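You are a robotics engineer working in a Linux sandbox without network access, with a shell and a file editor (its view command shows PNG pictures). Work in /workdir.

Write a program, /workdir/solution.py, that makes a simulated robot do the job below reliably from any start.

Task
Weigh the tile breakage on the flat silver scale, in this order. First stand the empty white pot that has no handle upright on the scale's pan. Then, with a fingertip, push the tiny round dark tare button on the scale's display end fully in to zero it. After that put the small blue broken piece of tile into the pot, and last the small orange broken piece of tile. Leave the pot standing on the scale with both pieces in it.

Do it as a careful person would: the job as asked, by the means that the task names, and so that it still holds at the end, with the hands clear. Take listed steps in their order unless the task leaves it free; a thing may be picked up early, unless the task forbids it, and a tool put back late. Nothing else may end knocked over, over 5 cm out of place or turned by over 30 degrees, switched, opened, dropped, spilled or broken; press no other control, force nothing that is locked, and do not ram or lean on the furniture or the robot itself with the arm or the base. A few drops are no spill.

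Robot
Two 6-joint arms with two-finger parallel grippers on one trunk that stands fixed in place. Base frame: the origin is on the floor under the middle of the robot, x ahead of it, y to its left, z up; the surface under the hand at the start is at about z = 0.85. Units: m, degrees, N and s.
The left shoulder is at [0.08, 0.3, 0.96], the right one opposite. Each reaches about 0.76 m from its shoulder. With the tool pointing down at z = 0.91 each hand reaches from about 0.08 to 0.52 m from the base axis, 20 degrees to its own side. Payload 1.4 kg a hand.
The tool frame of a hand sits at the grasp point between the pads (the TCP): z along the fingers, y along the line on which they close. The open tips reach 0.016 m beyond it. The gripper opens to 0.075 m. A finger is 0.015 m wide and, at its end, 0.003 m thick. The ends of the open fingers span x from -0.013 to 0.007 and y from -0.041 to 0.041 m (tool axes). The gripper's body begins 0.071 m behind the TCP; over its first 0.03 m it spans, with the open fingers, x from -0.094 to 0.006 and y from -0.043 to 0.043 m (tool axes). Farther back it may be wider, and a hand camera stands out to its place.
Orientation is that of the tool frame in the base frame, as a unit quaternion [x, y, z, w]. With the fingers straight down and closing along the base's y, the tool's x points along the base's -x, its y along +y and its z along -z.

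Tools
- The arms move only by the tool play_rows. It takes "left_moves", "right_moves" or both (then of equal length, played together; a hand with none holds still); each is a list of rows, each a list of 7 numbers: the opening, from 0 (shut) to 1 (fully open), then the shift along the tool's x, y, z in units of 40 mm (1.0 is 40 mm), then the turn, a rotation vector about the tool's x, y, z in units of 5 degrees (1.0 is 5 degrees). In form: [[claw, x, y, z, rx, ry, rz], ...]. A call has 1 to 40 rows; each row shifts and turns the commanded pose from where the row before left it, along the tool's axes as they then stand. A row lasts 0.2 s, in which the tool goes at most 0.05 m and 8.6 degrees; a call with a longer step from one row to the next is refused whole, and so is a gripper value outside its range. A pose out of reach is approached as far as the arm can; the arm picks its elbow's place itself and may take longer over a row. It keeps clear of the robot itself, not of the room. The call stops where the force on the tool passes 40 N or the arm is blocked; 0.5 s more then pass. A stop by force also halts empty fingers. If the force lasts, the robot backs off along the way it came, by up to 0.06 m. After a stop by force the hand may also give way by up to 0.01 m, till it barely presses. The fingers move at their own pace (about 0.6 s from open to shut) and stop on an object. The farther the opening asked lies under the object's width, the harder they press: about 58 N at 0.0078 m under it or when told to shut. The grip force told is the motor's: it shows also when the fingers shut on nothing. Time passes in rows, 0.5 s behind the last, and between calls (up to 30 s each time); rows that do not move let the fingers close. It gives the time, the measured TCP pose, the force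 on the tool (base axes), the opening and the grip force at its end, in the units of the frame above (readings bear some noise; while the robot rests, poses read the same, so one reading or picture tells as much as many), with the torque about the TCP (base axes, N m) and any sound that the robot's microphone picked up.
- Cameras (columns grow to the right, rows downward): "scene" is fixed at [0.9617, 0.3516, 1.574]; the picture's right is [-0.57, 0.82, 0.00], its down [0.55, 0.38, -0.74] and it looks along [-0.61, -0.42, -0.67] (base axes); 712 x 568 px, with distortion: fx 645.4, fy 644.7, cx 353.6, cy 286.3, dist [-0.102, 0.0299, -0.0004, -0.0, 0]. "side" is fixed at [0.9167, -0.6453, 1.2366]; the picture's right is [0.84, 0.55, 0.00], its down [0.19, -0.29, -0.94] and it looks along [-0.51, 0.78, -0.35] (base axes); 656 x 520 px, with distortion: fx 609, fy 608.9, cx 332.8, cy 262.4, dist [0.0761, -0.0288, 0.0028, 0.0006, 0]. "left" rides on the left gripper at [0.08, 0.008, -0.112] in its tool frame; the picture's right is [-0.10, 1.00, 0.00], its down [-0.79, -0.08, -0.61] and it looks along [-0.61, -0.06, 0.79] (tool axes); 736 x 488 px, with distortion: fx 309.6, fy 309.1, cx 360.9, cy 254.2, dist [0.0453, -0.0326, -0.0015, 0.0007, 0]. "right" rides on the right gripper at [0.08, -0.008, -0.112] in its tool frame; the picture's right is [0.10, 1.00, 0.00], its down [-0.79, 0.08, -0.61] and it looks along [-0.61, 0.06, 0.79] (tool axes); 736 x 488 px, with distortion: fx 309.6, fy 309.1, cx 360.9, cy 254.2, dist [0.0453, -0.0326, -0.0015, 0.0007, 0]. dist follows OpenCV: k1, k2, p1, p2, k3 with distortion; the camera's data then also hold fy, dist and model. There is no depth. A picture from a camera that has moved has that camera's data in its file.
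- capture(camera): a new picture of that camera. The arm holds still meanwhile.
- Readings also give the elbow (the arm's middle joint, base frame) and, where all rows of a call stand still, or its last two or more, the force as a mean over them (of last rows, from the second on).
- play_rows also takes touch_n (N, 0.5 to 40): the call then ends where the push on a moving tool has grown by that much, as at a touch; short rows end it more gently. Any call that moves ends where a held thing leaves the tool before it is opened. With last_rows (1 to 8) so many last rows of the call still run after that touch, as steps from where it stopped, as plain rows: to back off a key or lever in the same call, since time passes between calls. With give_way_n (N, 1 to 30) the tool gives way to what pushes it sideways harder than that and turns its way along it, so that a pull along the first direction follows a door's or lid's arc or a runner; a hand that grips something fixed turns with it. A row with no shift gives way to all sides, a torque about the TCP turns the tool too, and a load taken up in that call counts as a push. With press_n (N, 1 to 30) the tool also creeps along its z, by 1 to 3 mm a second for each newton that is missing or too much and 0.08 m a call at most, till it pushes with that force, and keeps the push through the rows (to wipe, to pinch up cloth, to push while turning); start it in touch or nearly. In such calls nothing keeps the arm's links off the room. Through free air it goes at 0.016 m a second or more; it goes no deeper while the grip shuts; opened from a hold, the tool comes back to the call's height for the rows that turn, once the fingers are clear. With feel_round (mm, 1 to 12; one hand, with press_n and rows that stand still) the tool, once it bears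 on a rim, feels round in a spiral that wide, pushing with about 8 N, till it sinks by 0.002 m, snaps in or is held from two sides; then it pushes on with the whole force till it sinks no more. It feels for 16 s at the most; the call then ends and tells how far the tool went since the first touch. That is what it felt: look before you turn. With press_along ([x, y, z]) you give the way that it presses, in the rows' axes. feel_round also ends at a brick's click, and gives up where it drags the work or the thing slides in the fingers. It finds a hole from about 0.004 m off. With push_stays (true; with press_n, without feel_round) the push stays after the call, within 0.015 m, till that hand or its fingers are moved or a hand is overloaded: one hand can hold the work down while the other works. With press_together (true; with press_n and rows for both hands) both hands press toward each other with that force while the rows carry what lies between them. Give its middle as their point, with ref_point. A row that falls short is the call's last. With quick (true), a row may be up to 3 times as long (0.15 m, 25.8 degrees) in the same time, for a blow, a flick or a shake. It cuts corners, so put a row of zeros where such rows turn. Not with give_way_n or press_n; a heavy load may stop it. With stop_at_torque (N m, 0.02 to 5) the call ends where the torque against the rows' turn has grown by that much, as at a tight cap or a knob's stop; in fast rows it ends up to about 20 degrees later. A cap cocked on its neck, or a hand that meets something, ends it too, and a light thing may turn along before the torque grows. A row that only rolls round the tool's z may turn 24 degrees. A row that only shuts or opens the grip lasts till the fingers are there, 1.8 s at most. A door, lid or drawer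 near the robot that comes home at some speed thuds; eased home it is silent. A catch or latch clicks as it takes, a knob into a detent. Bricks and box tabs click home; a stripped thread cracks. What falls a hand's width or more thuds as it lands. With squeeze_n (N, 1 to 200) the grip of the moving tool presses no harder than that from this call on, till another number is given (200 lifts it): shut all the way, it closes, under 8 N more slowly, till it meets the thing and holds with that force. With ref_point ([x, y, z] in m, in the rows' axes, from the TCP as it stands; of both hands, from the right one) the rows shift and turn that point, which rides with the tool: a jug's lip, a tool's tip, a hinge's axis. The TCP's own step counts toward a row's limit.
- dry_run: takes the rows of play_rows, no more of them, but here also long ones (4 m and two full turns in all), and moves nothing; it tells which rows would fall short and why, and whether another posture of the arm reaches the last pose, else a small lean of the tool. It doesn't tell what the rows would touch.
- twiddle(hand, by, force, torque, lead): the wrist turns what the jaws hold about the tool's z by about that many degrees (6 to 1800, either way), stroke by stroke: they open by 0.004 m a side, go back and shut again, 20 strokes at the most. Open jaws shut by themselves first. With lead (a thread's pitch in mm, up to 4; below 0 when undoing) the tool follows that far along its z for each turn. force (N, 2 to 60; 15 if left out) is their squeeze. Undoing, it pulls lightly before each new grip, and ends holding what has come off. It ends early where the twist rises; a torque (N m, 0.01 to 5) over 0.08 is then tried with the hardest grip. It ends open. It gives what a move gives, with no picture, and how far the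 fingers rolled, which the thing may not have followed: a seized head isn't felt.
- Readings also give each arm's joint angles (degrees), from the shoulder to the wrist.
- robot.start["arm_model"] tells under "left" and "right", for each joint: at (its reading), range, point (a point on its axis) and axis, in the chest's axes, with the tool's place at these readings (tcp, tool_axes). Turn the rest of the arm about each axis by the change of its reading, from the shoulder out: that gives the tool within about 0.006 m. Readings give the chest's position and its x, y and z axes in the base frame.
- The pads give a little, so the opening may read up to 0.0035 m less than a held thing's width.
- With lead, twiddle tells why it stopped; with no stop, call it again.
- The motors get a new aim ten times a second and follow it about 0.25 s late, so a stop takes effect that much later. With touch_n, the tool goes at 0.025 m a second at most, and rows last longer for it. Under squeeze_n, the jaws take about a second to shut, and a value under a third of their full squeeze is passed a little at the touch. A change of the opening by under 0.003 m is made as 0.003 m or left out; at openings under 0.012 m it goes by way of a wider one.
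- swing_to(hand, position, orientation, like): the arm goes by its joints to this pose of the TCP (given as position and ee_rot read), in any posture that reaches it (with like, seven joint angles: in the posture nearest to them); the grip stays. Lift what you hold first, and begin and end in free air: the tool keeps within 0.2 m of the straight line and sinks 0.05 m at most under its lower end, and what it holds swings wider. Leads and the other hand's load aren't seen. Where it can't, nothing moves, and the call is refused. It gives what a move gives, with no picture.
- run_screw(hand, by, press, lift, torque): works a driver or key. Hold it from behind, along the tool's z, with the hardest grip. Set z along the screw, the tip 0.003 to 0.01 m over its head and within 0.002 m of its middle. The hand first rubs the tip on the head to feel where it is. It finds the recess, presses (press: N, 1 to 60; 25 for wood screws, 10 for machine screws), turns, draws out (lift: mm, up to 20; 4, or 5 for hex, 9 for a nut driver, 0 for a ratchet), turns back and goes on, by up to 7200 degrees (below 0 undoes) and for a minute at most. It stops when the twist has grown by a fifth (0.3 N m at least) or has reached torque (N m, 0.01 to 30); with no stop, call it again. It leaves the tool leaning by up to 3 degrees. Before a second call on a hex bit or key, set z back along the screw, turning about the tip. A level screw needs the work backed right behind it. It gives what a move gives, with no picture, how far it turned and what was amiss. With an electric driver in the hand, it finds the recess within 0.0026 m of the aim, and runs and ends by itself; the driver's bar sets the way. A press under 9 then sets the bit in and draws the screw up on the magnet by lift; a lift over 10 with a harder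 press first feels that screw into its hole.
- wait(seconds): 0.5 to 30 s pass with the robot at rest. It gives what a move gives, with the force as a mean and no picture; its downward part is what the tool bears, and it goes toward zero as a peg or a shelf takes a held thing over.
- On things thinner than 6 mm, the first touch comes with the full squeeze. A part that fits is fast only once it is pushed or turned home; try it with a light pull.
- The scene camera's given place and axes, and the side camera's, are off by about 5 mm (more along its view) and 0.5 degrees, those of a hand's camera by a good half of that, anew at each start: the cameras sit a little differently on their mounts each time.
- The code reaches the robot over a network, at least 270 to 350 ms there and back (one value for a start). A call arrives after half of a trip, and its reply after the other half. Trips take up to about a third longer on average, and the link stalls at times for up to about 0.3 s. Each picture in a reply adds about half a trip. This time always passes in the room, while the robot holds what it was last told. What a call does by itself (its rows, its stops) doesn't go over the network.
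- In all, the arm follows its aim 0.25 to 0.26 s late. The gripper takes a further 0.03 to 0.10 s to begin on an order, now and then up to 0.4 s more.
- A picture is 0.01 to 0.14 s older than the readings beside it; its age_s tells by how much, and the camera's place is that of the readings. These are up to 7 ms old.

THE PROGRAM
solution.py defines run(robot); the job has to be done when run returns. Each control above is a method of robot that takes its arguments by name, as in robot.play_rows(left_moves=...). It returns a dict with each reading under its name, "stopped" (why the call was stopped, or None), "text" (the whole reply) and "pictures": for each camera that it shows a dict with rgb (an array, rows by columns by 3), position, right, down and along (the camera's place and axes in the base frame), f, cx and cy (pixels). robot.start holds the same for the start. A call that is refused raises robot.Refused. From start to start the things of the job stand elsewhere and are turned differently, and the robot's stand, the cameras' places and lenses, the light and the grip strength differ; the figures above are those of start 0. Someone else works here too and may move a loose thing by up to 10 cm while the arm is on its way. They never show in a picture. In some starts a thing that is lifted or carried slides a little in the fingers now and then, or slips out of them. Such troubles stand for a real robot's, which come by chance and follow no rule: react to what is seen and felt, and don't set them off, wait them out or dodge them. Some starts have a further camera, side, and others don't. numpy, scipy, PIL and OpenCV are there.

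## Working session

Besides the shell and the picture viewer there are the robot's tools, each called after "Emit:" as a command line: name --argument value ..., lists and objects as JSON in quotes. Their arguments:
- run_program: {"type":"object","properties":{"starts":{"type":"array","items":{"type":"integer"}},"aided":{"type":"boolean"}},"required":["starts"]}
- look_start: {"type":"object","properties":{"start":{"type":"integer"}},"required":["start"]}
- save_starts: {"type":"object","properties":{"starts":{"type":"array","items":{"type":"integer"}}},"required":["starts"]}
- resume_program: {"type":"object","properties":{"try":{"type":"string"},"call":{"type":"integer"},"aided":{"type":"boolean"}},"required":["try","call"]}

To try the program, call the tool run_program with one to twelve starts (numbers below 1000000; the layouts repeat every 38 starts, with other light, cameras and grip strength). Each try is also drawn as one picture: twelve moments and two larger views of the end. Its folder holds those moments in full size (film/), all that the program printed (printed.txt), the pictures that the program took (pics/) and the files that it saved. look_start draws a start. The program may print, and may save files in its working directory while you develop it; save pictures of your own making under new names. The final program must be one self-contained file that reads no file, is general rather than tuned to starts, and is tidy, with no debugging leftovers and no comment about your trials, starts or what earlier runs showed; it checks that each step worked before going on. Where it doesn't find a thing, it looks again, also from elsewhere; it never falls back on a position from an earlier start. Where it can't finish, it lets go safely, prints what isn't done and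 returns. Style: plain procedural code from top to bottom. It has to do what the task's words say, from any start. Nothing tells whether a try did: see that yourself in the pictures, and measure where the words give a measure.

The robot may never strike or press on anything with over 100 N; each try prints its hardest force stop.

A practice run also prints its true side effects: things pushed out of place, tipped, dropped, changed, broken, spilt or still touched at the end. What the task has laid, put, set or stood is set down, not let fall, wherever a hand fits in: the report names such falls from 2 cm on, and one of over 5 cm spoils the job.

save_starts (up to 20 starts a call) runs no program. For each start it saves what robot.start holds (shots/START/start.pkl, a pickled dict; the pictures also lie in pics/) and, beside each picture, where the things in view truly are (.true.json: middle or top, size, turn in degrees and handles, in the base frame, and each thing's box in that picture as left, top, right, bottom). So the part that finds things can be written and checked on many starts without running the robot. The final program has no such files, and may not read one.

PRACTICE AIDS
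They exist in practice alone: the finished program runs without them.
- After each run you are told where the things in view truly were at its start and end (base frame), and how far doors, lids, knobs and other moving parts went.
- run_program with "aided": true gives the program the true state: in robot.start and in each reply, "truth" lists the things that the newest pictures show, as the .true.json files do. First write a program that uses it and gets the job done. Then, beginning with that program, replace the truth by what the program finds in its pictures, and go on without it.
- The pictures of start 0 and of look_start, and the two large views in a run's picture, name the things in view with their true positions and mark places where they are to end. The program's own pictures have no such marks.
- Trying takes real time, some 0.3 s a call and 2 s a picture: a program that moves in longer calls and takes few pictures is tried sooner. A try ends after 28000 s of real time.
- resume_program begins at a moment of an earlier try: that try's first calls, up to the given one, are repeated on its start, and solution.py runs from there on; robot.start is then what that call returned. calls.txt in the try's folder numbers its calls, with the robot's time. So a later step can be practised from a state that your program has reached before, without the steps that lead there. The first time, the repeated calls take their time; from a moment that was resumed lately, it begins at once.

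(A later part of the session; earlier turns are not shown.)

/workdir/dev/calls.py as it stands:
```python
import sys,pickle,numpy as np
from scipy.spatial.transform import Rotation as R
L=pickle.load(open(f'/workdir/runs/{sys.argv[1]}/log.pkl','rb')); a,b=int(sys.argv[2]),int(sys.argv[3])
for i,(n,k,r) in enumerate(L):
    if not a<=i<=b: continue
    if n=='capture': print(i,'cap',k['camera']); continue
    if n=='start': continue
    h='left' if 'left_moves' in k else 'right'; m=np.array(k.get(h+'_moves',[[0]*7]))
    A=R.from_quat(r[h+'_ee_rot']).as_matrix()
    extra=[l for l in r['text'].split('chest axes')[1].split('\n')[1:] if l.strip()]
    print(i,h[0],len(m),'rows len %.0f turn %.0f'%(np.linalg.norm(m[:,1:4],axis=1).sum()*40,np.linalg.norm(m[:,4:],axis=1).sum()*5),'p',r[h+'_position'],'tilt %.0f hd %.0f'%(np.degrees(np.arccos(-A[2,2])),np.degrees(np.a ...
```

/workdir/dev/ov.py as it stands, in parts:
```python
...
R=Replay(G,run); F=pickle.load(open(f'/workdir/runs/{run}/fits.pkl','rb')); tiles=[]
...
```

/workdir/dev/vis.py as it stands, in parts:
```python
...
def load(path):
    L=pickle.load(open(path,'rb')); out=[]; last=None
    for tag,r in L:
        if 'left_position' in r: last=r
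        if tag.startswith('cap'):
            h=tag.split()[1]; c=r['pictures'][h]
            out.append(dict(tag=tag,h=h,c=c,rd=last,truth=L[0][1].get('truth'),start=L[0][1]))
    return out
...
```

Emit:
run_program --starts '[3,8,11,13,14,16,17,18,19,21]' --aided true

```text
start 3: the program ran to its end; ended at 214 s after 118 calls; force stops 0; side effects: none; picture: runs/009_start3/film.png
truly, at the start (base frame, m): mixing pot middle [0.492, 0.274, 0.908], turned -171.0 degrees; kitchen scale pan top [0.558, -0.05, 0.868], turned -90.0 degrees; kitchen scale tare button middle [0.454, -0.105, 0.869], slid to -0.0 (shut 0.0, open 0.002); broken tile piece middle [0.481, -0.265, 0.859], turned 96.0 degrees; broken tile piece middle [0.572, -0.355, 0.859], turned -16.0 degrees; kitchen scale middle [0.54, -0.05, 0.859], turned -90.0 degrees; sanding block middle [0.75, -0.37, 0.865], turned -5.0 degrees; cloth drawer middle [0.638, -0.07, 0.698], slid to 0.0 (shut 0.0, open 0.36); sample drawer middle [0.638, -0.54, 0.698], slid to 0.0 (shut 0.0, open 0.36); sponge middle [0.74, -0.5, 0.866]; flower tile middle [0.77, -0.15, 0.859], turned -92.0 degrees; tool drawer middle [0.638, 0.475, 0.698], slid to 0.0 (shut 0.0, open 0.36); paint brush middle [0.57, -0.7, 0.858], turned -85.0 degrees
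truly, at the end (base frame, m): mixing pot middle [0.564, -0.046, 0.926], turned 150.0 degrees; kitchen scale pan top [0.558, -0.05, 0.868], turned -90.0 degrees; kitchen scale tare button middle [0.454, -0.105, 0.869], slid to -0.0 (shut 0.0, open 0.002); broken tile piece middle [0.568, -0.048, 0.881], turned -163.0 degrees; broken tile piece middle [0.562, -0.041, 0.899], turned 56.0 degrees; paint brush middle [0.57, -0.7, 0.858], turned -85.0 degrees
truly, parts that move: kitchen scale tare button slides from 0 (shut) to 2 (open) mm: -0 at the start, -0 to 2 on the way, -0 at the end; cloth drawer slides from 0 (shut) to 360 (open) mm: 0 at the start, 0 to 0 on the way, 0 at the end; sample drawer slides from 0 (shut) to 360 (open) mm: 0 at the start, 0 to 0 on the way, 0 at the end; tool drawer slides from 0 (shut) to 360 (open) mm: 0 at the start, 0 to 0 on the way, 0 at the end

start 8: the program crashed; ended at 203 s after 121 calls; force stops 0; side effects: none; picture: runs/009_start8/film.png
truly, at the start (base frame, m): mixing pot middle [0.515, 0.182, 0.908], turned -26.0 degrees; kitchen scale pan top [0.558, -0.1, 0.868], turned -90.0 degrees; kitchen scale tare button middle [0.454, -0.155, 0.869], slid to -0.0 (shut 0.0, open 0.002); broken tile piece middle [0.598, -0.261, 0.859], turned 17.0 degrees; broken tile piece middle [0.628, -0.349, 0.859], turned -137.0 degrees; kitchen scale middle [0.54, -0.1, 0.859], turned -90.0 degrees; tool drawer middle [0.638, 0.425, 0.698], slid to 0.0 (shut 0.0, open 0.36); cloth drawer middle [0.638, -0.12, 0.698], slid to 0.0 (shut 0.0, open 0.36); sanding block middle [0.75, -0.42, 0.865], turned -5.0 degrees; flower tile middle [0.77, -0.2, 0.859], turned -92.0 degrees; hand mould middle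 [0.79, 0.27, 0.867], turned -90.0 degrees; unpressed blue-faced cake middle [0.77, 0.5, 0.863], turned -87.0 degrees; sample drawer middle [0.638, -0.59, 0.698], slid to 0.0 (shut 0.0, open 0.36); sponge middle [0.74, -0.55, 0.866]
truly, at the end (base frame, m): mixing pot middle [0.56, -0.097, 0.926], turned -62.0 degrees; kitchen scale pan top [0.558, -0.1, 0.868], turned -90.0 degrees; kitchen scale tare button middle [0.454, -0.155, 0.869], slid to -0.0 (shut 0.0, open 0.002); broken tile piece middle [0.598, -0.261, 0.859], turned 17.0 degrees; broken tile piece middle [0.628, -0.349, 0.859], turned -137.0 degrees; sanding block middle [0.75, -0.42, 0.865], turned -5.0 degrees; sponge middle [0.74, -0.55, 0.866]; kitchen scale middle [0.54, -0.1, 0.859], turned -90.0 degrees; flower tile middle [0.77, -0.2, 0.859], turned -92.0 degrees; paint brush middle [0.57, -0.75, 0.858], turned -85.0 degrees; felt polishing block middle [0.92, -0.53, 0.869], turned -20.0 degrees
truly, parts that move: kitchen scale tare button slides from 0 (shut) to 2 (open) mm: -0 at the start, -0 to 2 on the way, -0 at the end; tool drawer slides from 0 (shut) to 360 (open) mm: 0 at the start, 0 to 0 on the way, 0 at the end; cloth drawer slides from 0 (shut) to 360 (open) mm: 0 at the start, 0 to 0 on the way, 0 at the end; sample drawer slides from 0 (shut) to 360 (open) mm: 0 at the start, 0 to 0 on the way, 0 at the end
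Could not put the blue piece into the pot: the hand did not get to the blue piece
Could not put the blue piece into the pot: the right hand fell short
Could not put the blue piece into the pot: the right hand fell short
Could not put the blue piece into the pot: the right hand fell short
Could not put the blue piece into the pot: the right hand fell short
Could not put the blue piece into the pot: the right hand fell short
Not done: put the blue piece into the pot; put the orange piece into the pot
Traceback (most recent call last):
  File "solution.py", line 945, in run
    try: _run(_Spy(robot))
         ~~~~^^^^^^^^^^^^^
  File "solution.py", line 898, in run
    park(rig, hand)
    ~~~~^^^^^^^^^^^
  File "solution.py", line 255, in park
    travel(rig, hand, position, tool_axes(bearing(rig, hand, position), np.radians(15)))
    ~~~~~~^^^^^^^^^^^^^^^^^^^^^^^^^^^^^^^^^^^^^^^^^^^^^^^^^^^^^^^^^^^^^^^^^^^^^^^^^^^^^^
  File "solution.py", line 248, in travel
    settle(rig, hand, above, leaned(rig, hand, above, axes), 0.02, 0.025)
    ~~~~~~^^^^^^^^^^^^^^^^^^^^^^^^^^^^^^^^^^^^^^^^^^^^^^^^^^^^^^^^^^^^^^^
  File "solution.py", line 231, in settle
    move(rig, hand, position + 0.4 * max(now[2] - position[2] - 0.008, 0) * UP, axes, step)
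    ~~~~^^^^^^^^^^^^^^^^^^^^^^^^^^^^^^^^^^^^^^^^^^^^^^^^^^^^^^^^^^^^^^^^^^^^^^^^^^^^^^^^^^^
  File "solution.py", line 220, in move
    raise Setback(rig.reading["stopped"] or f"the {hand} hand fell short")
<run_path>.Setback: the right hand fell short

start 11: the program ran to its end; ended at 198 s after 107 calls; force stops 0; side effects: none; picture: runs/009_start11/film.png
truly, at the start (base frame, m): mixing pot middle [0.537, 0.141, 0.908], turned 13.0 degrees; kitchen scale pan top [0.508, -0.05, 0.868], turned -90.0 degrees; kitchen scale tare button middle [0.404, -0.105, 0.869], slid to -0.0 (shut 0.0, open 0.002); broken tile piece middle [0.398, -0.191, 0.859], turned 113.0 degrees; broken tile piece middle [0.449, -0.273, 0.859], turned 15.0 degrees; kitchen scale middle [0.49, -0.05, 0.859], turned -90.0 degrees; sanding block middle [0.7, -0.37, 0.865], turned -5.0 degrees; tool drawer middle [0.588, 0.475, 0.698], slid to 0.0 (shut 0.0, open 0.36); hand mould middle [0.74, 0.32, 0.867], turned -90.0 degrees; sponge middle [0.69, -0.5, 0.866]; cloth drawer middle [0.588, -0.07, 0.698], slid to 0.0 (shut 0.0, open 0.36); sample drawer middle [0.588, -0.54, 0.698], slid to 0.0 (shut 0.0, open 0.36); flower tile middle [0.72, -0.15, 0.859], turned -92.0 degrees; ring stencil middle [0.73, 0.1, 0.883], turned -86.0 degrees; unpressed blue-faced cake middle [0.72, 0.55, 0.863], turned -87.0 degrees; paint brush middle [0.52, -0.7, 0.858], turned -85.0 degrees
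truly, at the end (base frame, m): mixing pot middle [0.51, -0.048, 0.926], turned -11.0 degrees; kitchen scale pan top [0.508, -0.05, 0.868], turned -90.0 degrees; kitchen scale tare button middle [0.404, -0.105, 0.869], slid to -0.0 (shut 0.0, open 0.002); broken tile piece middle [0.51, -0.05, 0.881], turned -148.0 degrees; broken tile piece middle [0.514, -0.047, 0.899], turned 33.0 degrees; paint brush middle [0.52, -0.7, 0.858], turned -85.0 degrees
truly, parts that move: kitchen scale tare button slides from 0 (shut) to 2 (open) mm: -0 at the start, -0 to 2 on the way, -0 at the end; tool drawer slides from 0 (shut) to 360 (open) mm: 0 at the start, 0 to 0 on the way, 0 at the end; cloth drawer slides from 0 (shut) to 360 (open) mm: 0 at the start, 0 to 0 on the way, 0 at the end; sample drawer slides from 0 (shut) to 360 (open) mm: 0 at the start, 0 to 0 on the way, 0 at the end

start 13: the program ran to its end; ended at 191 s after 105 calls; force stops 0; side effects: none; picture: runs/009_start13/film.png
truly, at the start (base frame, m): mixing pot middle [0.564, 0.131, 0.908], turned 149.0 degrees; kitchen scale pan top [0.508, -0.1, 0.868], turned -90.0 degrees; kitchen scale tare button middle [0.404, -0.155, 0.869], slid to -0.0 (shut 0.0, open 0.002); broken tile piece middle [0.425, -0.298, 0.859], turned -151.0 degrees; broken tile piece middle [0.461, -0.403, 0.859], turned 59.0 degrees; kitchen scale middle [0.49, -0.1, 0.859], turned -90.0 degrees; tool drawer middle [0.588, 0.425, 0.698], slid to 0.0 (shut 0.0, open 0.36); cloth drawer middle [0.588, -0.12, 0.698], slid to 0.0 (shut 0.0, open 0.36); sanding block middle [0.7, -0.42, 0.865], turned -5.0 degrees; flower tile middle [0.72, -0.2, 0.859], turned -92.0 degrees; hand mould middle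 [0.74, 0.27, 0.867], turned -90.0 degrees; unpressed blue-faced cake middle [0.72, 0.5, 0.863], turned -87.0 degrees; sponge middle [0.69, -0.55, 0.866]; sample drawer middle [0.588, -0.59, 0.698], slid to 0.0 (shut 0.0, open 0.36); ring stencil middle [0.73, 0.05, 0.883], turned -86.0 degrees
truly, at the end (base frame, m): mixing pot middle [0.513, -0.1, 0.926], turned 120.0 degrees; kitchen scale pan top [0.508, -0.1, 0.868], turned -90.0 degrees; kitchen scale tare button middle [0.404, -0.155, 0.869], slid to -0.0 (shut 0.0, open 0.002); broken tile piece middle [0.513, -0.105, 0.881], turned -158.0 degrees; broken tile piece middle [0.514, -0.096, 0.899], turned 25.0 degrees; kitchen scale middle [0.49, -0.1, 0.859], turned -90.0 degrees; paint brush middle [0.52, -0.75, 0.858], turned -85.0 degrees
truly, parts that move: kitchen scale tare button slides from 0 (shut) to 2 (open) mm: -0 at the start, -0 to 2 on the way, -0 at the end; tool drawer slides from 0 (shut) to 360 (open) mm: 0 at the start, 0 to 0 on the way, 0 at the end; cloth drawer slides from 0 (shut) to 360 (open) mm: 0 at the start, 0 to 0 on the way, 0 at the end; sample drawer slides from 0 (shut) to 360 (open) mm: 0 at the start, 0 to 0 on the way, 0 at the end

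start 14: the program ran to its end; ended at 226 s after 121 calls; force stops 0; side effects: none; picture: runs/009_start14/film.png
truly, at the start (base frame, m): mixing pot middle [0.501, 0.267, 0.908], turned 2.0 degrees; kitchen scale pan top [0.558, -0.05, 0.868], turned -90.0 degrees; kitchen scale tare button middle [0.454, -0.105, 0.869], slid to -0.0 (shut 0.0, open 0.002); broken tile piece middle [0.573, -0.257, 0.859], turned -1.0 degrees; broken tile piece middle [0.595, -0.342, 0.859], turned 120.0 degrees; kitchen scale middle [0.54, -0.05, 0.859], turned -90.0 degrees; sanding block middle [0.75, -0.37, 0.865], turned -5.0 degrees; cloth drawer middle [0.638, -0.07, 0.698], slid to 0.0 (shut 0.0, open 0.36); sample drawer middle [0.638, -0.54, 0.698], slid to 0.0 (shut 0.0, open 0.36); sponge middle [0.74, -0.5, 0.866]; flower tile middle [0.77, -0.15, 0.859], turned -92.0 degrees; tool drawer middle [0.638, 0.475, 0.698], slid to 0.0 (shut 0.0, open 0.36); paint brush middle [0.57, -0.7, 0.858], turned -85.0 degrees
truly, at the end (base frame, m): mixing pot middle [0.542, -0.041, 0.926], turned -33.0 degrees; kitchen scale pan top [0.558, -0.05, 0.868], turned -90.0 degrees; kitchen scale tare button middle [0.454, -0.105, 0.869], slid to -0.0 (shut 0.0, open 0.002); broken tile piece middle [0.544, -0.034, 0.881], turned 27.0 degrees; broken tile piece middle [0.538, -0.041, 0.899], turned -156.0 degrees; paint brush middle [0.57, -0.7, 0.858], turned -85.0 degrees
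truly, parts that move: kitchen scale tare button slides from 0 (shut) to 2 (open) mm: -0 at the start, -0 to 2 on the way, -0 at the end; cloth drawer slides from 0 (shut) to 360 (open) mm: 0 at the start, 0 to 0 on the way, 0 at the end; sample drawer slides from 0 (shut) to 360 (open) mm: 0 at the start, 0 to 0 on the way, 0 at the end; tool drawer slides from 0 (shut) to 360 (open) mm: 0 at the start, 0 to 0 on the way, 0 at the end
Could not zero the scale: the display does not show zero

start 16: the program ran to its end; ended at 201 s after 108 calls; force stops 0; side effects: none; picture: runs/009_start16/film.png
truly, at the start (base frame, m): mixing pot middle [0.582, 0.15, 0.908], turned -30.0 degrees; kitchen scale pan top [0.558, -0.05, 0.868], turned -90.0 degrees; kitchen scale tare button middle [0.454, -0.105, 0.869], slid to -0.0 (shut 0.0, open 0.002); broken tile piece middle [0.479, -0.213, 0.859], turned 83.0 degrees; broken tile piece middle [0.628, -0.28, 0.859], turned -168.0 degrees; kitchen scale middle [0.54, -0.05, 0.859], turned -90.0 degrees; tool drawer middle [0.638, 0.475, 0.698], slid to 0.0 (shut 0.0, open 0.36); sanding block middle [0.75, -0.37, 0.865], turned -5.0 degrees; cloth drawer middle [0.638, -0.07, 0.698], slid to 0.0 (shut 0.0, open 0.36); sample drawer middle [0.638, -0.54, 0.698], slid to 0.0 (shut 0.0, open 0.36); hand mould middle [0.79, 0.32, 0.867], turned -90.0 degrees; sponge middle [0.74, -0.5, 0.866]; flower tile middle [0.77, -0.15, 0.859], turned -92.0 degrees; ring stencil middle [0.78, 0.1, 0.883], turned -86.0 degrees; paint brush middle [0.57, -0.7, 0.858], turned -85.0 degrees
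truly, at the end (base frame, m): mixing pot middle [0.561, -0.05, 0.926], turned -54.0 degrees; kitchen scale pan top [0.558, -0.05, 0.868], turned -90.0 degrees; kitchen scale tare button middle [0.454, -0.105, 0.869], slid to -0.0 (shut 0.0, open 0.002); broken tile piece middle [0.566, -0.039, 0.881], turned 13.0 degrees; broken tile piece middle [0.556, -0.053, 0.899], turned -163.0 degrees; paint brush middle [0.57, -0.7, 0.858], turned -85.0 degrees
truly, parts that move: kitchen scale tare button slides from 0 (shut) to 2 (open) mm: -0 at the start, -0 to 2 on the way, -0 at the end; tool drawer slides from 0 (shut) to 360 (open) mm: 0 at the start, 0 to 0 on the way, 0 at the end; cloth drawer slides from 0 (shut) to 360 (open) mm: 0 at the start, 0 to 0 on the way, 0 at the end; sample drawer slides from 0 (shut) to 360 (open) mm: 0 at the start, 0 to 0 on the way, 0 at the end

start 17: the program ran to its end; ended at 243 s after 133 calls; force stops 0; side effects: none; picture: runs/009_start17/film.png
truly, at the start (base frame, m): mixing pot middle [0.523, 0.214, 0.908], turned -88.0 degrees; kitchen scale pan top [0.608, -0.05, 0.868], turned -90.0 degrees; kitchen scale tare button middle [0.504, -0.105, 0.869], slid to -0.0 (shut 0.0, open 0.002); broken tile piece middle [0.531, -0.297, 0.859], turned -132.0 degrees; broken tile piece middle [0.688, -0.308, 0.859], turned 30.0 degrees; kitchen scale middle [0.59, -0.05, 0.859], turned -90.0 degrees; sanding block middle [0.8, -0.37, 0.865], turned -5.0 degrees; cloth drawer middle [0.688, -0.07, 0.698], slid to 0.0 (shut 0.0, open 0.36); sample drawer middle [0.688, -0.54, 0.698], slid to 0.0 (shut 0.0, open 0.36); sponge middle [0.79, -0.5, 0.866]; flower tile middle [0.82, -0.15, 0.859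], turned -92.0 degrees
truly, at the end (base frame, m): mixing pot middle [0.619, -0.04, 0.926], turned -17.0 degrees; kitchen scale pan top [0.608, -0.05, 0.868], turned -90.0 degrees; kitchen scale tare button middle [0.504, -0.105, 0.869], slid to -0.0 (shut 0.0, open 0.002); broken tile piece middle [0.617, -0.045, 0.881], turned -144.0 degrees; broken tile piece middle [0.616, -0.04, 0.899], turned 31.0 degrees
truly, parts that move: kitchen scale tare button slides from 0 (shut) to 2 (open) mm: -0 at the start, -0 to 2 on the way, -0 at the end; cloth drawer slides from 0 (shut) to 360 (open) mm: 0 at the start, 0 to 0 on the way, 0 at the end; sample drawer slides from 0 (shut) to 360 (open) mm: 0 at the start, 0 to 0 on the way, 0 at the end; tool drawer slides from 0 (shut) to 360 (open) mm: 0 at the start, 0 to 0 on the way, 0 at the end
Could not stand the pot on the scale: stopped in row 2 (left hand): the held thing left the tool; the commanded pose is now the measured one

start 18: the program ran to its end; ended at 220 s after 123 calls; force stops 0; side effects: none; picture: runs/009_start18/film.png
truly, at the start (base frame, m): mixing pot middle [0.612, 0.123, 0.908], turned -118.0 degrees; kitchen scale pan top [0.558, -0.05, 0.868], turned -90.0 degrees; kitchen scale tare button middle [0.454, -0.105, 0.869], slid to -0.0 (shut 0.0, open 0.002); broken tile piece middle [0.508, -0.18, 0.859], turned -10.0 degrees; broken tile piece middle [0.627, -0.317, 0.859], turned 3.0 degrees; kitchen scale middle [0.54, -0.05, 0.859], turned -90.0 degrees; tool drawer middle [0.638, 0.475, 0.698], slid to 0.0 (shut 0.0, open 0.36); sanding block middle [0.75, -0.37, 0.865], turned -5.0 degrees; cloth drawer middle [0.638, -0.07, 0.698], slid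 to 0.0 (shut 0.0, open 0.36); sample drawer middle [0.638, -0.54, 0.698], slid to 0.0 (shut 0.0, open 0.36); hand mould middle [0.79, 0.32, 0.867], turned -90.0 degrees; sponge middle [0.74, -0.5, 0.866]; flower tile middle [0.77, -0.15, 0.859], turned -92.0 degrees; ring stencil middle [0.78, 0.1, 0.883], turned -86.0 degrees; paint brush middle [0.57, -0.7, 0.858], turned -85.0 degrees; unpressed blue-faced cake middle [0.77, 0.55, 0.863], turned -87.0 degrees
truly, at the end (base frame, m): mixing pot middle [0.569, -0.041, 0.926], turned -141.0 degrees; kitchen scale pan top [0.558, -0.05, 0.868], turned -90.0 degrees; kitchen scale tare button middle [0.454, -0.105, 0.869], slid to -0.0 (shut 0.0, open 0.002); broken tile piece middle [0.562, -0.025, 0.881], turned 25.0 degrees; broken tile piece middle [0.573, -0.046, 0.902], turned 35.0 degrees; paint brush middle [0.57, -0.7, 0.858], turned -85.0 degrees
truly, parts that move: kitchen scale tare button slides from 0 (shut) to 2 (open) mm: -0 at the start, -0 to 2 on the way, -0 at the end; tool drawer slides from 0 (shut) to 360 (open) mm: 0 at the start, 0 to 0 on the way, 0 at the end; cloth drawer slides from 0 (shut) to 360 (open) mm: 0 at the start, 0 to 0 on the way, 0 at the end; sample drawer slides from 0 (shut) to 360 (open) mm: 0 at the start, 0 to 0 on the way, 0 at the end
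Could not put the orange piece into the pot: the orange piece is no longer where it was

start 19: the program ran to its end; ended at 213 s after 112 calls; force stops 0; side effects: none; picture: runs/009_start19/film.png
truly, at the start (base frame, m): mixing pot middle [0.596, 0.229, 0.908], turned -69.0 degrees; kitchen scale pan top [0.608, -0.05, 0.868], turned -90.0 degrees; kitchen scale tare button middle [0.504, -0.105, 0.869], slid to -0.0 (shut 0.0, open 0.002); broken tile piece middle [0.578, -0.252, 0.859], turned 180.0 degrees; broken tile piece middle [0.688, -0.262, 0.859], turned 158.0 degrees; kitchen scale middle [0.59, -0.05, 0.859], turned -90.0 degrees; tool drawer middle [0.688, 0.475, 0.698], slid to 0.0 (shut 0.0, open 0.36); sanding block middle [0.8, -0.37, 0.865], turned -5.0 degrees; cloth drawer middle [0.688, -0.07, 0.698], slid to 0.0 (shut 0.0, open 0.36); sample drawer middle [0.688, -0.54, 0.698], slid to 0.0 (shut 0.0, open 0.36); sponge middle [0.79, -0.5, 0.866]; hand mould middle [0.84, 0.32, 0.867], turned -90.0 degrees; flower tile middle [0.82, -0.15, 0.859], turned -92.0 degrees
truly, at the end (base frame, m): mixing pot middle [0.616, -0.047, 0.926], turned -104.0 degrees; kitchen scale pan top [0.608, -0.05, 0.868], turned -90.0 degrees; kitchen scale tare button middle [0.504, -0.105, 0.869], slid to -0.0 (shut 0.0, open 0.002); broken tile piece middle [0.622, -0.05, 0.881], turned -160.0 degrees; broken tile piece middle [0.618, -0.048, 0.899], turned -155.0 degrees
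truly, parts that move: kitchen scale tare button slides from 0 (shut) to 2 (open) mm: -0 at the start, -0 to 2 on the way, -0 at the end; tool drawer slides from 0 (shut) to 360 (open) mm: 0 at the start, 0 to 0 on the way, 0 at the end; cloth drawer slides from 0 (shut) to 360 (open) mm: 0 at the start, 0 to 0 on the way, 0 at the end; sample drawer slides from 0 (shut) to 360 (open) mm: 0 at the start, 0 to 0 on the way, 0 at the end

start 21: the program ran to its end; ended at 196 s after 104 calls; force stops 0; side effects: none; picture: runs/009_start21/film.png
truly, at the start (base frame, m): mixing pot middle [0.47, 0.301, 0.908], turned -158.0 degrees; kitchen scale pan top [0.558, 0.0, 0.868], turned -90.0 degrees; kitchen scale tare button middle [0.454, -0.055, 0.869], slid to -0.0 (shut 0.0, open 0.002); broken tile piece middle [0.435, -0.158, 0.859], turned -94.0 degrees; broken tile piece middle [0.514, -0.271, 0.859], turned 90.0 degrees; kitchen scale middle [0.54, 0.0, 0.859], turned -90.0 degrees; sanding block middle [0.75, -0.32, 0.865], turned -5.0 degrees; sample drawer middle [0.638, -0.49, 0.698], slid to 0.0 (shut 0.0, open 0.36); sponge middle [0.74, -0.45, 0.866]; paint brush middle [0.57, -0.65, 0.858], turned -85.0 degrees; cloth drawer middle [0.638, -0.02, 0.698], slid to 0.0 (shut 0.0, open 0.36); flower tile middle [0.77, -0.1, 0.859], turned -92.0 degrees; tool drawer middle [0.638, 0.525, 0.698], slid to 0.0 (shut 0.0, open 0.36)
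truly, at the end (base frame, m): mixing pot middle [0.559, 0.005, 0.926], turned 162.0 degrees; kitchen scale pan top [0.558, 0.0, 0.868], turned -90.0 degrees; kitchen scale tare button middle [0.454, -0.055, 0.869], slid to -0.0 (shut 0.0, open 0.002); broken tile piece middle [0.564, 0.004, 0.881], turned -140.0 degrees; broken tile piece middle [0.561, 0.009, 0.899], turned 49.0 degrees; paint brush middle [0.57, -0.65, 0.858], turned -85.0 degrees
truly, parts that move: kitchen scale tare button slides from 0 (shut) to 2 (open) mm: -0 at the start, -0 to 2 on the way, -0 at the end; sample drawer slides from 0 (shut) to 360 (open) mm: 0 at the start, 0 to 0 on the way, 0 at the end; cloth drawer slides from 0 (shut) to 360 (open) mm: 0 at the start, 0 to 0 on the way, 0 at the end; tool drawer slides from 0 (shut) to 360 (open) mm: 0 at the start, 0 to 0 on the way, 0 at the end
```

```bash
cd /workdir; python3 dev/calls.py 009_start8 56 110 | cut -c1-230 | awk 'NR<=8 || NR>=22'
```

```text
56 r 4 rows len 99 turn 21 p [0.5961, -0.2631, 1.0519] tilt 40 hd 17 gap 0.0638 F [-11.9, -0.7, -6.1] q [2, 40, 0, 40, 61, 82, -12]
57 r 8 rows len 146 turn 16 p [0.6029, -0.2659, 0.9129] tilt 25 hd 17 gap 0.0638 F [-10.6, 0.5, -2.3] q [2, 54, 0, 41, 60, 82, -13]
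58 r 5 rows len 8 turn 9 p [0.595, -0.2655, 0.8876] tilt 19 hd 17 gap 0.0638 F [6.7, 0.2, -1.0] q [2, 69, 0, 18, 76, 82, -13]
59 r 3 rows len 19 turn 2 p [0.6003, -0.2651, 0.9007] tilt 21 hd 17 gap 0.0638 F [-4.5, -0.6, -0.2] q [2, 67, 0, 19, 75, 82, -13]
60 cap right
61 r 3 rows len 23 turn 4 p [0.6025, -0.265, 0.9093] tilt 22 hd 17 gap 0.0638 F [-5.0, -1.0, 1.1] q [2, 67, 0, 16, 76, 82, -13]
62 r 4 rows len 28 turn 5 p [0.5944, -0.2655, 0.8859] tilt 18 hd 17 gap 0.0638 F [-0.5, -0.2, 0.0] q [2, 70, 0, 16, 77, 82, -13]
63 r 3 rows len 17 turn 1 p [0.5991, -0.2648, 0.8953] tilt 20 hd 17 gap 0.0638 F [-4.8, -1.2, -0.2] q [2, 68, 0, 18, 76, 82, -13]
77 cap right
78 r 2 rows len 15 turn 0 p [0.5918, -0.2619, 0.8837] tilt 18 hd 17 gap 0.0638 F [-0.9, 0.4, -2.1] q [3, 70, 0, 17, 77, 82, -12]
79 r 2 rows len 15 turn 1 p [0.5919, -0.2619, 0.8818] tilt 18 hd 17 gap 0.0638 F [3.7, 0.3, -1.5] q [3, 70, 0, 17, 78, 82, -12]
80 r 2 rows len 14 turn 1 p [0.5939, -0.2614, 0.883] tilt 18 hd 17 gap 0.0638 F [3.2, 0.0, -0.8] q [3, 70, 0, 17, 77, 82, -12]
81 r 2 rows len 13 turn 1 p [0.5934, -0.2605, 0.8821] tilt 18 hd 17 gap 0.0638 F [4.6, -0.3, -1.2] q [3, 69, 0, 18, 76, 82, -12]
82 cap right
83 r 3 rows len 18 turn 1 p [0.5952, -0.2603, 0.896] tilt 19 hd 17 gap 0.0638 F [-5.2, -0.5, 0.7] q [3, 68, 0, 18, 77, 82, -12]
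84 r 2 rows len 10 turn 2 p [0.5958, -0.2603, 0.8971] tilt 20 hd 17 gap 0.0638 F [-4.0, 0.5, 0.8] q [3, 68, 0, 18, 76, 82, -12]
85 r 2 rows len 10 turn 3 p [0.5956, -0.2601, 0.897] tilt 19 hd 17 gap 0.0638 F [-5.0, -0.7, 1.2] q [3, 68, 0, 17, 77, 82, -12]
86 r 2 rows len 10 turn 2 p [0.5942, -0.2602, 0.8954] tilt 19 hd 17 gap 0.0638 F [-4.3, 0.3, -0.2] q [3, 68, 0, 18, 77, 82, -12]
87 cap right
88 r 3 rows len 20 turn 2 p [0.5902, -0.2601, 0.8861] tilt 18 hd 17 gap 0.0638 F [3.4, -0.4, 0.1] q [3, 69, 0, 17, 78, 82, -12]
89 r 3 rows len 17 turn 0 p [0.5902, -0.2603, 0.8846] tilt 17 hd 17 gap 0.0638 F [3.4, 0.1, -0.3] q [3, 69, 0, 17, 78, 82, -12]
90 r 3 rows len 16 turn 0 p [0.5916, -0.2599, 0.8847] tilt 18 hd 17 gap 0.0638 F [2.3, 0.3, -0.4] q [3, 69, 0, 18, 77, 82, -12]
91 r 2 rows len 16 turn 1 p [0.5921, -0.2598, 0.8845] tilt 18 hd 17 gap 0.0638 F [2.2, -0.3, -1.1] q [3, 69, 0, 17, 77, 82, -12]
92 cap right
93 r 3 rows len 0 turn 0 p [0.5914, -0.2599, 0.8815] tilt 18 hd 17 gap 0.0749 F [2.9, -0.4, 0.1] q [3, 70, 0, 18, 77, 82, -12]
94 r 3 rows len 40 turn 6 p [0.5673, -0.2621, 0.9138] tilt 25 hd 17 gap 0.0749 F [-0.1, -0.7, 0.0] q [3, 43, 0, 62, 52, 82, -12]
95 r 7 rows len 138 turn 14 p [0.4785, -0.2756, 1.0166] tilt 37 hd 16 gap 0.0749 F [2.0, -0.3, 0.0] q [1, 9, 0, 91, 44, 81, -12]
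96 r 2 rows len 33 turn 0 p [0.4557, -0.2789, 1.0396] tilt 37 hd 16 gap 0.0749 F [4.0, -0.1, 0.9] q [0, 4, 0, 91, 48, 80, -13]
97 r 2 rows len 25 turn 0 p [0.4599, -0.278, 1.069] tilt 38 hd 17 gap 0.0749 F [-5.5, 1.0, -5.1] q [1, 6, 0, 83, 55, 80, -13]
98 r 2 rows len 24 turn 1 p [0.484, -0.2753, 1.0756] tilt 37 hd 17 gap 0.0749 F [-4.2, -0.8, -3.9] q [1, 13, 0, 73, 58, 80, -12]
99 r 1 rows len 19 turn 0 p [0.4936, -0.2722, 1.0635] tilt 37 hd 17 gap 0.0749 F [-1.9, -0.8, 1.3] q [1, 14, 0, 74, 56, 81, -12]
100 r 4 rows len 16 turn 19 p [0.5097, -0.2644, 1.0617] tilt 25 hd 7 gap 0.0749 F [6.5, 0.3, 4.4] q [1, 38, 0, 35, 84, 79, -2]
101 r 2 rows len 12 turn 10 p [0.5147, -0.2675, 1.0424] tilt 23 hd -3 gap 0.0749 F [11.1, -0.6, 6.3] q [2, 36, 0, 43, 78, 86, 7]
102 r 2 rows len 13 turn 9 p [0.5021, -0.2671, 1.04] tilt 24 hd -3 gap 0.0749 F [8.9, 0.2, 5.8] q [6, 30, 0, 54, 73, 96, 7]
103 r 2 rows len 10 turn 8 p [0.4963, -0.2679, 1.0445] tilt 24 hd 4 gap 0.0749 F [-6.6, -1.2, -5.4] q [7, 29, 0, 54, 74, 97, 0]
104 cap right
105 r 3 rows len 0 turn 0 p [0.4962, -0.268, 1.0453] tilt 24 hd 4 gap 0.0638 F [3.3, 1.4, 0.8] q [7, 29, 0, 54, 74, 97, 0]
106 r 5 rows len 104 turn 23 p [0.5541, -0.2683, 1.1319] tilt 41 hd 15 gap 0.0638 F [-2.7, -1.3, -1.1] q [7, 40, 0, 19, 80, 96, -16]
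107 r 3 rows len 0 turn 0 p [0.5565, -0.268, 1.1283] tilt 41 hd 16 gap 0.0749 F [2.1, 0.7, 2.1] q [7, 41, 0, 19, 80, 96, -16]
108 r 5 rows len 81 turn 25 p [0.5547, -0.2649, 1.1217] tilt 40 hd 16 gap 0.0749 F [2.2, 0.8, 1.4] q [7, 40, 0, 20, 80, 94, -16]
109 r 5 rows len 78 turn 24 p [0.549, -0.2652, 1.111] tilt 37 hd 17 gap 0.0749 F [0.4, 0.8, 0.7] q [6, 42, 0, 20, 82, 91, -15]
110 r 4 rows len 69 turn 22 p [0.5456, -0.2641, 1.0872] tilt 32 hd 17 gap 0.0749 F [5.3, 0.7, 2.1] q [5, 43, 0, 22, 83, 88, -14]
```

```bash
cd /workdir; python3 dev/calls.py 009_start17 19 30 | cut -c1-330; grep -E "^\[(2|3|4|5)[0-9]\]" runs/009_start17/notes.txt | cut -c1-150 | head -22; echo; grep -E "^\[(4|5|6|7)[0-9]\]" runs/009_start14/notes.txt | cut -c1-150; python3 dev/calls.py 009_start14 41 52 | cut -c1-260
```

```text
19 l 1 rows len 4 turn 0 p [0.5247, 0.2649, 0.9837] tilt 56 hd -12 gap 0.0399 F [-0.3, -0.2, 0.2] q [2, 7, 0, 112, 5, 81, -5]
20 cap left
21 l 3 rows len 20 turn 0 p [0.5274, 0.2646, 0.9647] tilt 56 hd -12 gap 0.0399 F [0.1, -1.1, 2.9] q [2, 8, 0, 115, 1, 81, -5]
22 l 2 rows len 9 turn 0 p [0.5257, 0.2652, 0.9557] tilt 56 hd -12 gap 0.0399 F [-3.2, 0.6, 1.6] q [2, 9, 0, 117, -1, 81, -5]
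23 l 3 rows len 0 turn 0 p [0.5258, 0.2654, 0.9541] tilt 56 hd -12 gap 0.0061 F [-1.5, -0.2, 0.6] q [1, 9, 0, 117, -2, 81, -6]
24 l 5 rows len 43 turn 0 p [0.5221, 0.2652, 0.9787] tilt 54 hd -12 gap 0.0061 F [0.3, 0.6, -3.9] q [2, 8, 0, 111, 8, 81, -6]
25 l 2 rows len 19 turn 2 p [0.5268, 0.2656, 1.0012] tilt 56 hd -12 gap 0.0 F [0.0, -0.7, 0.5] q [1, 6, 0, 110, 8, 80, -6] stopped in row 2 (left hand): the held thing left the tool; the commanded pose is now the measured one
26 l 3 rows len 0 turn 0 p [0.5269, 0.2656, 1.0013] tilt 56 hd -12 gap 0.0749 F [-0.5, 0.0, -0.8] q [1, 6, 0, 110, 8, 80, -6]
27 l 3 rows len 49 turn 0 p [0.5298, 0.2655, 1.0419] tilt 56 hd -12 gap 0.0749 F [0.2, -0.6, -2.4] q [1, 6, 0, 100, 19, 80, -6]
28 l 7 rows len 129 turn 36 p [0.4027, 0.2377, 1.0617] tilt 21 hd -11 gap 0.0749 F [0.9, 1.0, 0.3] q [10, 9, 0, 76, 74, 90, 0]
29 cap left
30 l 3 rows len 0 turn 0 p [0.4025, 0.2377, 1.0621] tilt 21 hd -11 gap 0.041 F [-1.0, 1.0, -1.2] q [10, 10, 0, 75, 74, 90, 0]
[20] fit spot pot q 0.78 moved [-0.2, 1.0, -3.0] yaw 0.0 lean [6.0, -1.9]
[20] close_in pot tilt 56
[23] set_fingers left 0.0 0.0061
[25] STOPPED stopped in row 2 (left hand): the held thing left the tool; the commanded pose is now the measured one
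[29] fit spot pot q 0.87 moved [-0.4, 16.5, 0.8] yaw -0.0 lean [3.4, -1.1]
[33] fit spot pot q 0.86 moved [0.1, 16.0, -0.2] yaw -0.0 lean [6.1, -1.6]
[36] fit spot pot q 0.56 moved [-13.7, 17.2, -0.2] yaw -0.0 lean [5.7, -0.6]
[39] fit spot pot q 0.91 moved [12.5, -14.1, -4.2] yaw 0.0 lean [6.2, -1.5]
[43] fit spot pot q 0.77 moved [1.2, 0.5, -2.6] yaw 0.0 lean [6.2, -1.4]
[43] close_in pot tilt 57
[46] set_fingers left 0.0 0.0068
[50] fit spot scale q 0.76 moved [0.2, -1.0, 0.2] yaw 0.1 lean [3.9, -1.6]
[50] fit carry_pot pot q 0.76 moved [-9.7, 7.5, 2.1] yaw 0.0 lean [-1.9, -5.7]
[55] fit spot scale q 0.76 moved [0.2, 0.1, -0.3] yaw 0.0 lean [3.9, -1.5]
[55] fit carry_pot pot q 0.76 moved [-9.7, 7.1, 3.0] yaw 0.0 lean [-2.4, -6.8]

[42] fit spot scale q 0.83 moved [-0.5, -2.4, 2.8] yaw -0.7 lean [0.2, -0.1]
[45] fit spot scale q 0.81 moved [-1.1, 0.2, 0.0] yaw -0.0 lean [0.2, -0.1]
[45] close_in scale tilt 30
[51] fit spot scale q 0.75 moved [1.6, 1.6, -1.4] yaw 0.8 lean [0.5, -0.5]
[51] same_figures False 0.2202 std 0.2353 0.1986
[52] fit spot scale q 0.75 moved [0.0, 0.2, -0.6] yaw 0.1 lean [0.6, -0.2]
[53] set_fingers right 0.0 0.0
[56] fit spot scale q 0.82 moved [0.4, -2.7, 2.5] yaw -0.9 lean [0.2, -0.1]
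[59] fit spot scale q 0.81 moved [-0.6, 0.1, -0.5] yaw -0.1 lean [0.2, -0.1]
[59] close_in scale tilt 30
[60] HEARD ['heard: click']
[65] fit spot scale q 0.75 moved [0.3, 1.7, -2.8] yaw 1.0 lean [0.7, -0.0]
[65] same_figures True 0.9941 std 0.2083 0.1986
[67] fit spot blue q 0.74 moved [-5.3, 0.2, -3.2] yaw 4.0 lean [1.1, -2.4]
[67] fit spot orange q 0.69 moved [5.9, 5.3, -0.1] yaw 0.9 lean [-0.2, -0.2]
[67] plan_pinch open 0.0638 tilt 20 roll 0 dir 90
[71] fit spot blue q 0.68 moved [6.0, 4.8, 6.5] yaw 0.0 lean [-0.1, 0.2]
[74] fit spot blue q 0.68 moved [0.4, 2.2, -0.5] yaw 0.4 lean [-0.4, -0.3]
[74] close_in blue piece tilt 20
[75] set_fingers right 0.0 0.0428
[79] fit held_corners blue q 0.73 moved [2.3, -1.7, -2.9] yaw 0.1 lean [0.4, -2.1]
[79] deepest_place [-0.006, -0.002, -0.0011] lowest -0.0391
41 r 7 rows len 126 turn 1 p [0.4578, -0.1036, 0.9281] tilt 31 hd 26 gap 0.0 F [1.6, 1.2, 0.8] q [26, 20, 0, 95, 34, 89, 0]
42 cap right
43 r 3 rows len 22 turn 1 p [0.4524, -0.1072, 0.9094] tilt 30 hd 26 gap 0.0 F [2.1, 1.7, 1.8] q [26, 20, 0, 100, 30, 89, 0]
44 r 2 rows len 10 turn 0 p [0.4533, -0.1072, 0.9004] tilt 30 hd 26 gap 0.0 F [1.0, 0.3, 2.4] q [26, 21, 0, 101, 28, 90, 0]
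45 cap right
46 r 14 rows len 0 turn 0 p [0.4663, -0.1003, 0.8923] tilt 34 hd 26 gap 0.0 F [-2.2, -0.9, 6.7] q [26, 22, 0, 103, 21, 90, 1]
47 r 3 rows len 40 turn 0 p [0.451, -0.1082, 0.9013] tilt 29 hd 26 gap 0.0 F [0.2, -0.1, -2.6] q [26, 22, 0, 99, 31, 90, 1]
48 r 8 rows len 150 turn 6 p [0.4668, -0.101, 1.0583] tilt 35 hd 26 gap 0.0 F [-3.9, -1.3, -3.5] q [26, 19, 0, 68, 57, 90, 1]
49 r 3 rows len 0 turn 0 p [0.4659, -0.1016, 1.0589] tilt 35 hd 25 gap 0.0748 F [-1.3, -1.7, -0.2] q [26, 19, 0, 68, 58, 90, 1]
50 r 4 rows len 81 turn 15 p [0.3949, -0.127, 1.0476] tilt 20 hd 27 gap 0.0748 F [1.4, 0.9, 0.0] q [27, 17, 0, 70, 74, 90, 0]
51 cap right
52 cap right
```

```bash
cd /workdir; cat > dev/press.py <<'E'
import sys,pickle,glob,numpy as np
from scipy.spatial.transform import Rotation as R
for d in sorted(sum((glob.glob(f'/workdir/runs/{a}*') for a in sys.argv[1:]),[])):
    L=pickle.load(open(d+'/log.pkl','rb'))
    for i,(n,k,r) in enumerate(L):
        if 'press_n' in k:
            b=[x[2] for x in L[:i] if 'right_position' in x[2]][-1]
            A,B=(R.from_quat(x['right_ee_rot']).as_matrix() for x in(b,r)); f=A[:,2]*[1,1,0]; f/=np.linalg.norm(f); M=np.array([f,np.cross([0,0,1],f),[0,0,1]])
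            tip=np.array([.0067,0,.0151]); dp=np.array(r['right_position'])+B@tip-b['right_position']-A@tip
            print(d[14:],i,'dtip',np.round(M@dp*1000).astype(int),'dtilt %.1f'%np.degrees(np.arccos(-B[2,2])-np.arccos(-A[2,2])),'F',np.round(M@r['right_wrist_force'],1),'dq',np.round(np.array(r['right_joint angles'])-b['right_joint angles'],1)[[0,1,3,4,5]],'click' in r['text'])
E
python3 dev/press.py 007 008 009; python3 - <<'E'
import pickle
L=pickle.load(open('/workdir/runs/009_start8/log.pkl','rb'))
print(list(L[106][2].keys())); print(L[106][2]['text'][-260:])
L=pickle.load(open('/workdir/runs/009_start17/log.pkl','rb'))
for i,(n,k,r) in enumerate(L[:50]):
    if n=='capture' and i>15: print(i,r.get('t'),[ {a:t[a] for a in t if a not in('name','size')} for t in r.get('truth',[]) if 'mixing' in t['name']])
E
python3 dev/ov.py 009_start17 20 29 33 36
```

```text
007_start0 43 dtip [  2   0 -11] dtilt 0.7 F [-0.7 -0.7  8.1] dq [ 0.   0.6  2.  -3.3  0. ] True
007_start23 40 dtip [  1   0 -11] dtilt 0.2 F [-0.3  0.5  7.7] dq [ 0.   0.7  1.7 -2.8  0. ] True
008_start10 49 dtip [  4   0 -10] dtilt 1.7 F [-0.7  0.   7.4] dq [ 0.1  0.3  2.7 -4.7  0.1] True
008_start2 47 dtip [  3   0 -11] dtilt 0.9 F [-1.3 -0.4  9. ] dq [ 0.1  1.   2.  -3.8  0. ] True
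008_start3 46 dtip [  1   0 -10] dtilt 0.4 F [-0.7  1.1  7.8] dq [ 0.   0.6  1.6 -2.5  0. ] True
008_start4 48 dtip [  0   0 -12] dtilt 0.3 F [1.6 0.6 8.8] dq [ 0.   0.6  1.9 -2.9  0. ] True
008_start5 42 dtip [  1   0 -10] dtilt 0.3 F [-1.4 -0.5  8. ] dq [-0.1  0.9  1.6 -2.7  0. ] True
008_start7 68 dtip [  2   0 -11] dtilt 0.6 F [ 0.3 -0.   8.8] dq [ 0.1  0.7  1.9 -3.3  0. ] True
008_start9 45 dtip [  5   0 -11] dtilt 1.9 F [-1.4 -0.4  7.2] dq [ 0.   0.4  2.9 -5.2  0. ] True
009_start11 48 dtip [  1   0 -15] dtilt 0.3 F [-1.3 -0.7  7.6] dq [ 0.   1.2  2.4 -3.9  0. ] True
009_start13 48 dtip [  1   0 -14] dtilt 0.3 F [-1.5 -0.5  8.4] dq [-0.1  1.1  2.4 -3.9  0. ] True
009_start14 46 dtip [16  0 -8] dtilt 3.7 F [-2.4  0.2  6.7] dq [ 0.   0.9  2.1 -6.8 -0.2] False
009_start14 60 dtip [  0   0 -15] dtilt 0.2 F [-0.5 -0.1  8. ] dq [ 0.   1.   2.3 -3.5  0. ] True
009_start16 47 dtip [  1   0 -12] dtilt 0.6 F [-0.4 -0.8  8.3] dq [ 0.1  0.6  2.1 -3.4  0. ] True
009_start17 71 dtip [  2   0 -12] dtilt 1.6 F [1.1 0.2 6.9] dq [-0.1 -0.2  3.7 -5.1  0. ] True
009_start18 46 dtip [  1   0 -12] dtilt 0.5 F [-0.8  1.   7.9] dq [ 0.   0.8  2.1 -3.3  0. ] True
009_start19 49 dtip [  3   0 -15] dtilt 1.6 F [1.1 0.4 8. ] dq [ 0.   0.2  3.9 -5.7  0. ] True
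009_start21 42 dtip [  0   0 -13] dtilt 0.5 F [0.9 0.  8.3] dq [ 0.   0.7  2.3 -3.4  0. ] True
009_start3 55 dtip [  1   0 -14] dtilt 0.5 F [ 0.4 -0.2  7.5] dq [ 0.   0.9  2.3 -3.5  0. ] True
009_start8 47 dtip [  2   0 -13] dtilt 0.5 F [-0.9 -0.3  8.3] dq [ 0.   1.   2.  -3.4  0. ] True
['stopped', 'text', 't', 'left_position', 'left_ee_rot', 'left_wrist_force', 'left_wrist_torque', 'left_finger_gap', 'left_gripper_force', 'left_joint angles', 'left_elbow', 'right_position', 'right_ee_rot', 'right_wrist_force', 'right_wrist_torque', 'right_finger_gap', 'right_gripper_force', 'right_joint angles', 'right_elbow', "right joints allow a turn about the tool's z of", 'chest position', 'chest axes', 'truth', 'pictures']
: [6.9, 40.1, 0.0, 18.9, 79.8, 95.6, -15.8]
right_elbow: [0.2493, -0.2771, 1.1618]
right joints allow a turn about the tool's z of: [40.0, -100.0]
chest position: [-0.0001, -0.0001, 0.9604]
chest axes: [[1.0, 0.0, 0.0001], [0.0, 1.0, 0.0], [-0.0001, 0.0, 1.0]]
16 None [{'centre': [0.523, 0.214, 0.908], 'yaw': -88.0, 'tilt': 0, 'foot_top_z': [0.85, 0.965]}]
20 None [{'centre': [0.523, 0.214, 0.908], 'yaw': -88.0, 'tilt': 0, 'foot_top_z': [0.85, 0.965]}]
29 None [{'centre': [0.522, 0.243, 0.908], 'yaw': 12.0, 'tilt': 0, 'foot_top_z': [0.85, 0.965]}]
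33 None [{'centre': [0.522, 0.243, 0.908], 'yaw': 12.0, 'tilt': 0, 'foot_top_z': [0.85, 0.965]}]
36 None [{'centre': [0.522, 0.243, 0.908], 'yaw': 12.0, 'tilt': 0, 'foot_top_z': [0.85, 0.965]}]
39 None [{'centre': [0.522, 0.243, 0.908], 'yaw': 12.0, 'tilt': 0, 'foot_top_z': [0.85, 0.965]}]
43 None [{'centre': [0.522, 0.243, 0.908], 'yaw': 12.0, 'tilt': 0, 'foot_top_z': [0.85, 0.965]}]
```

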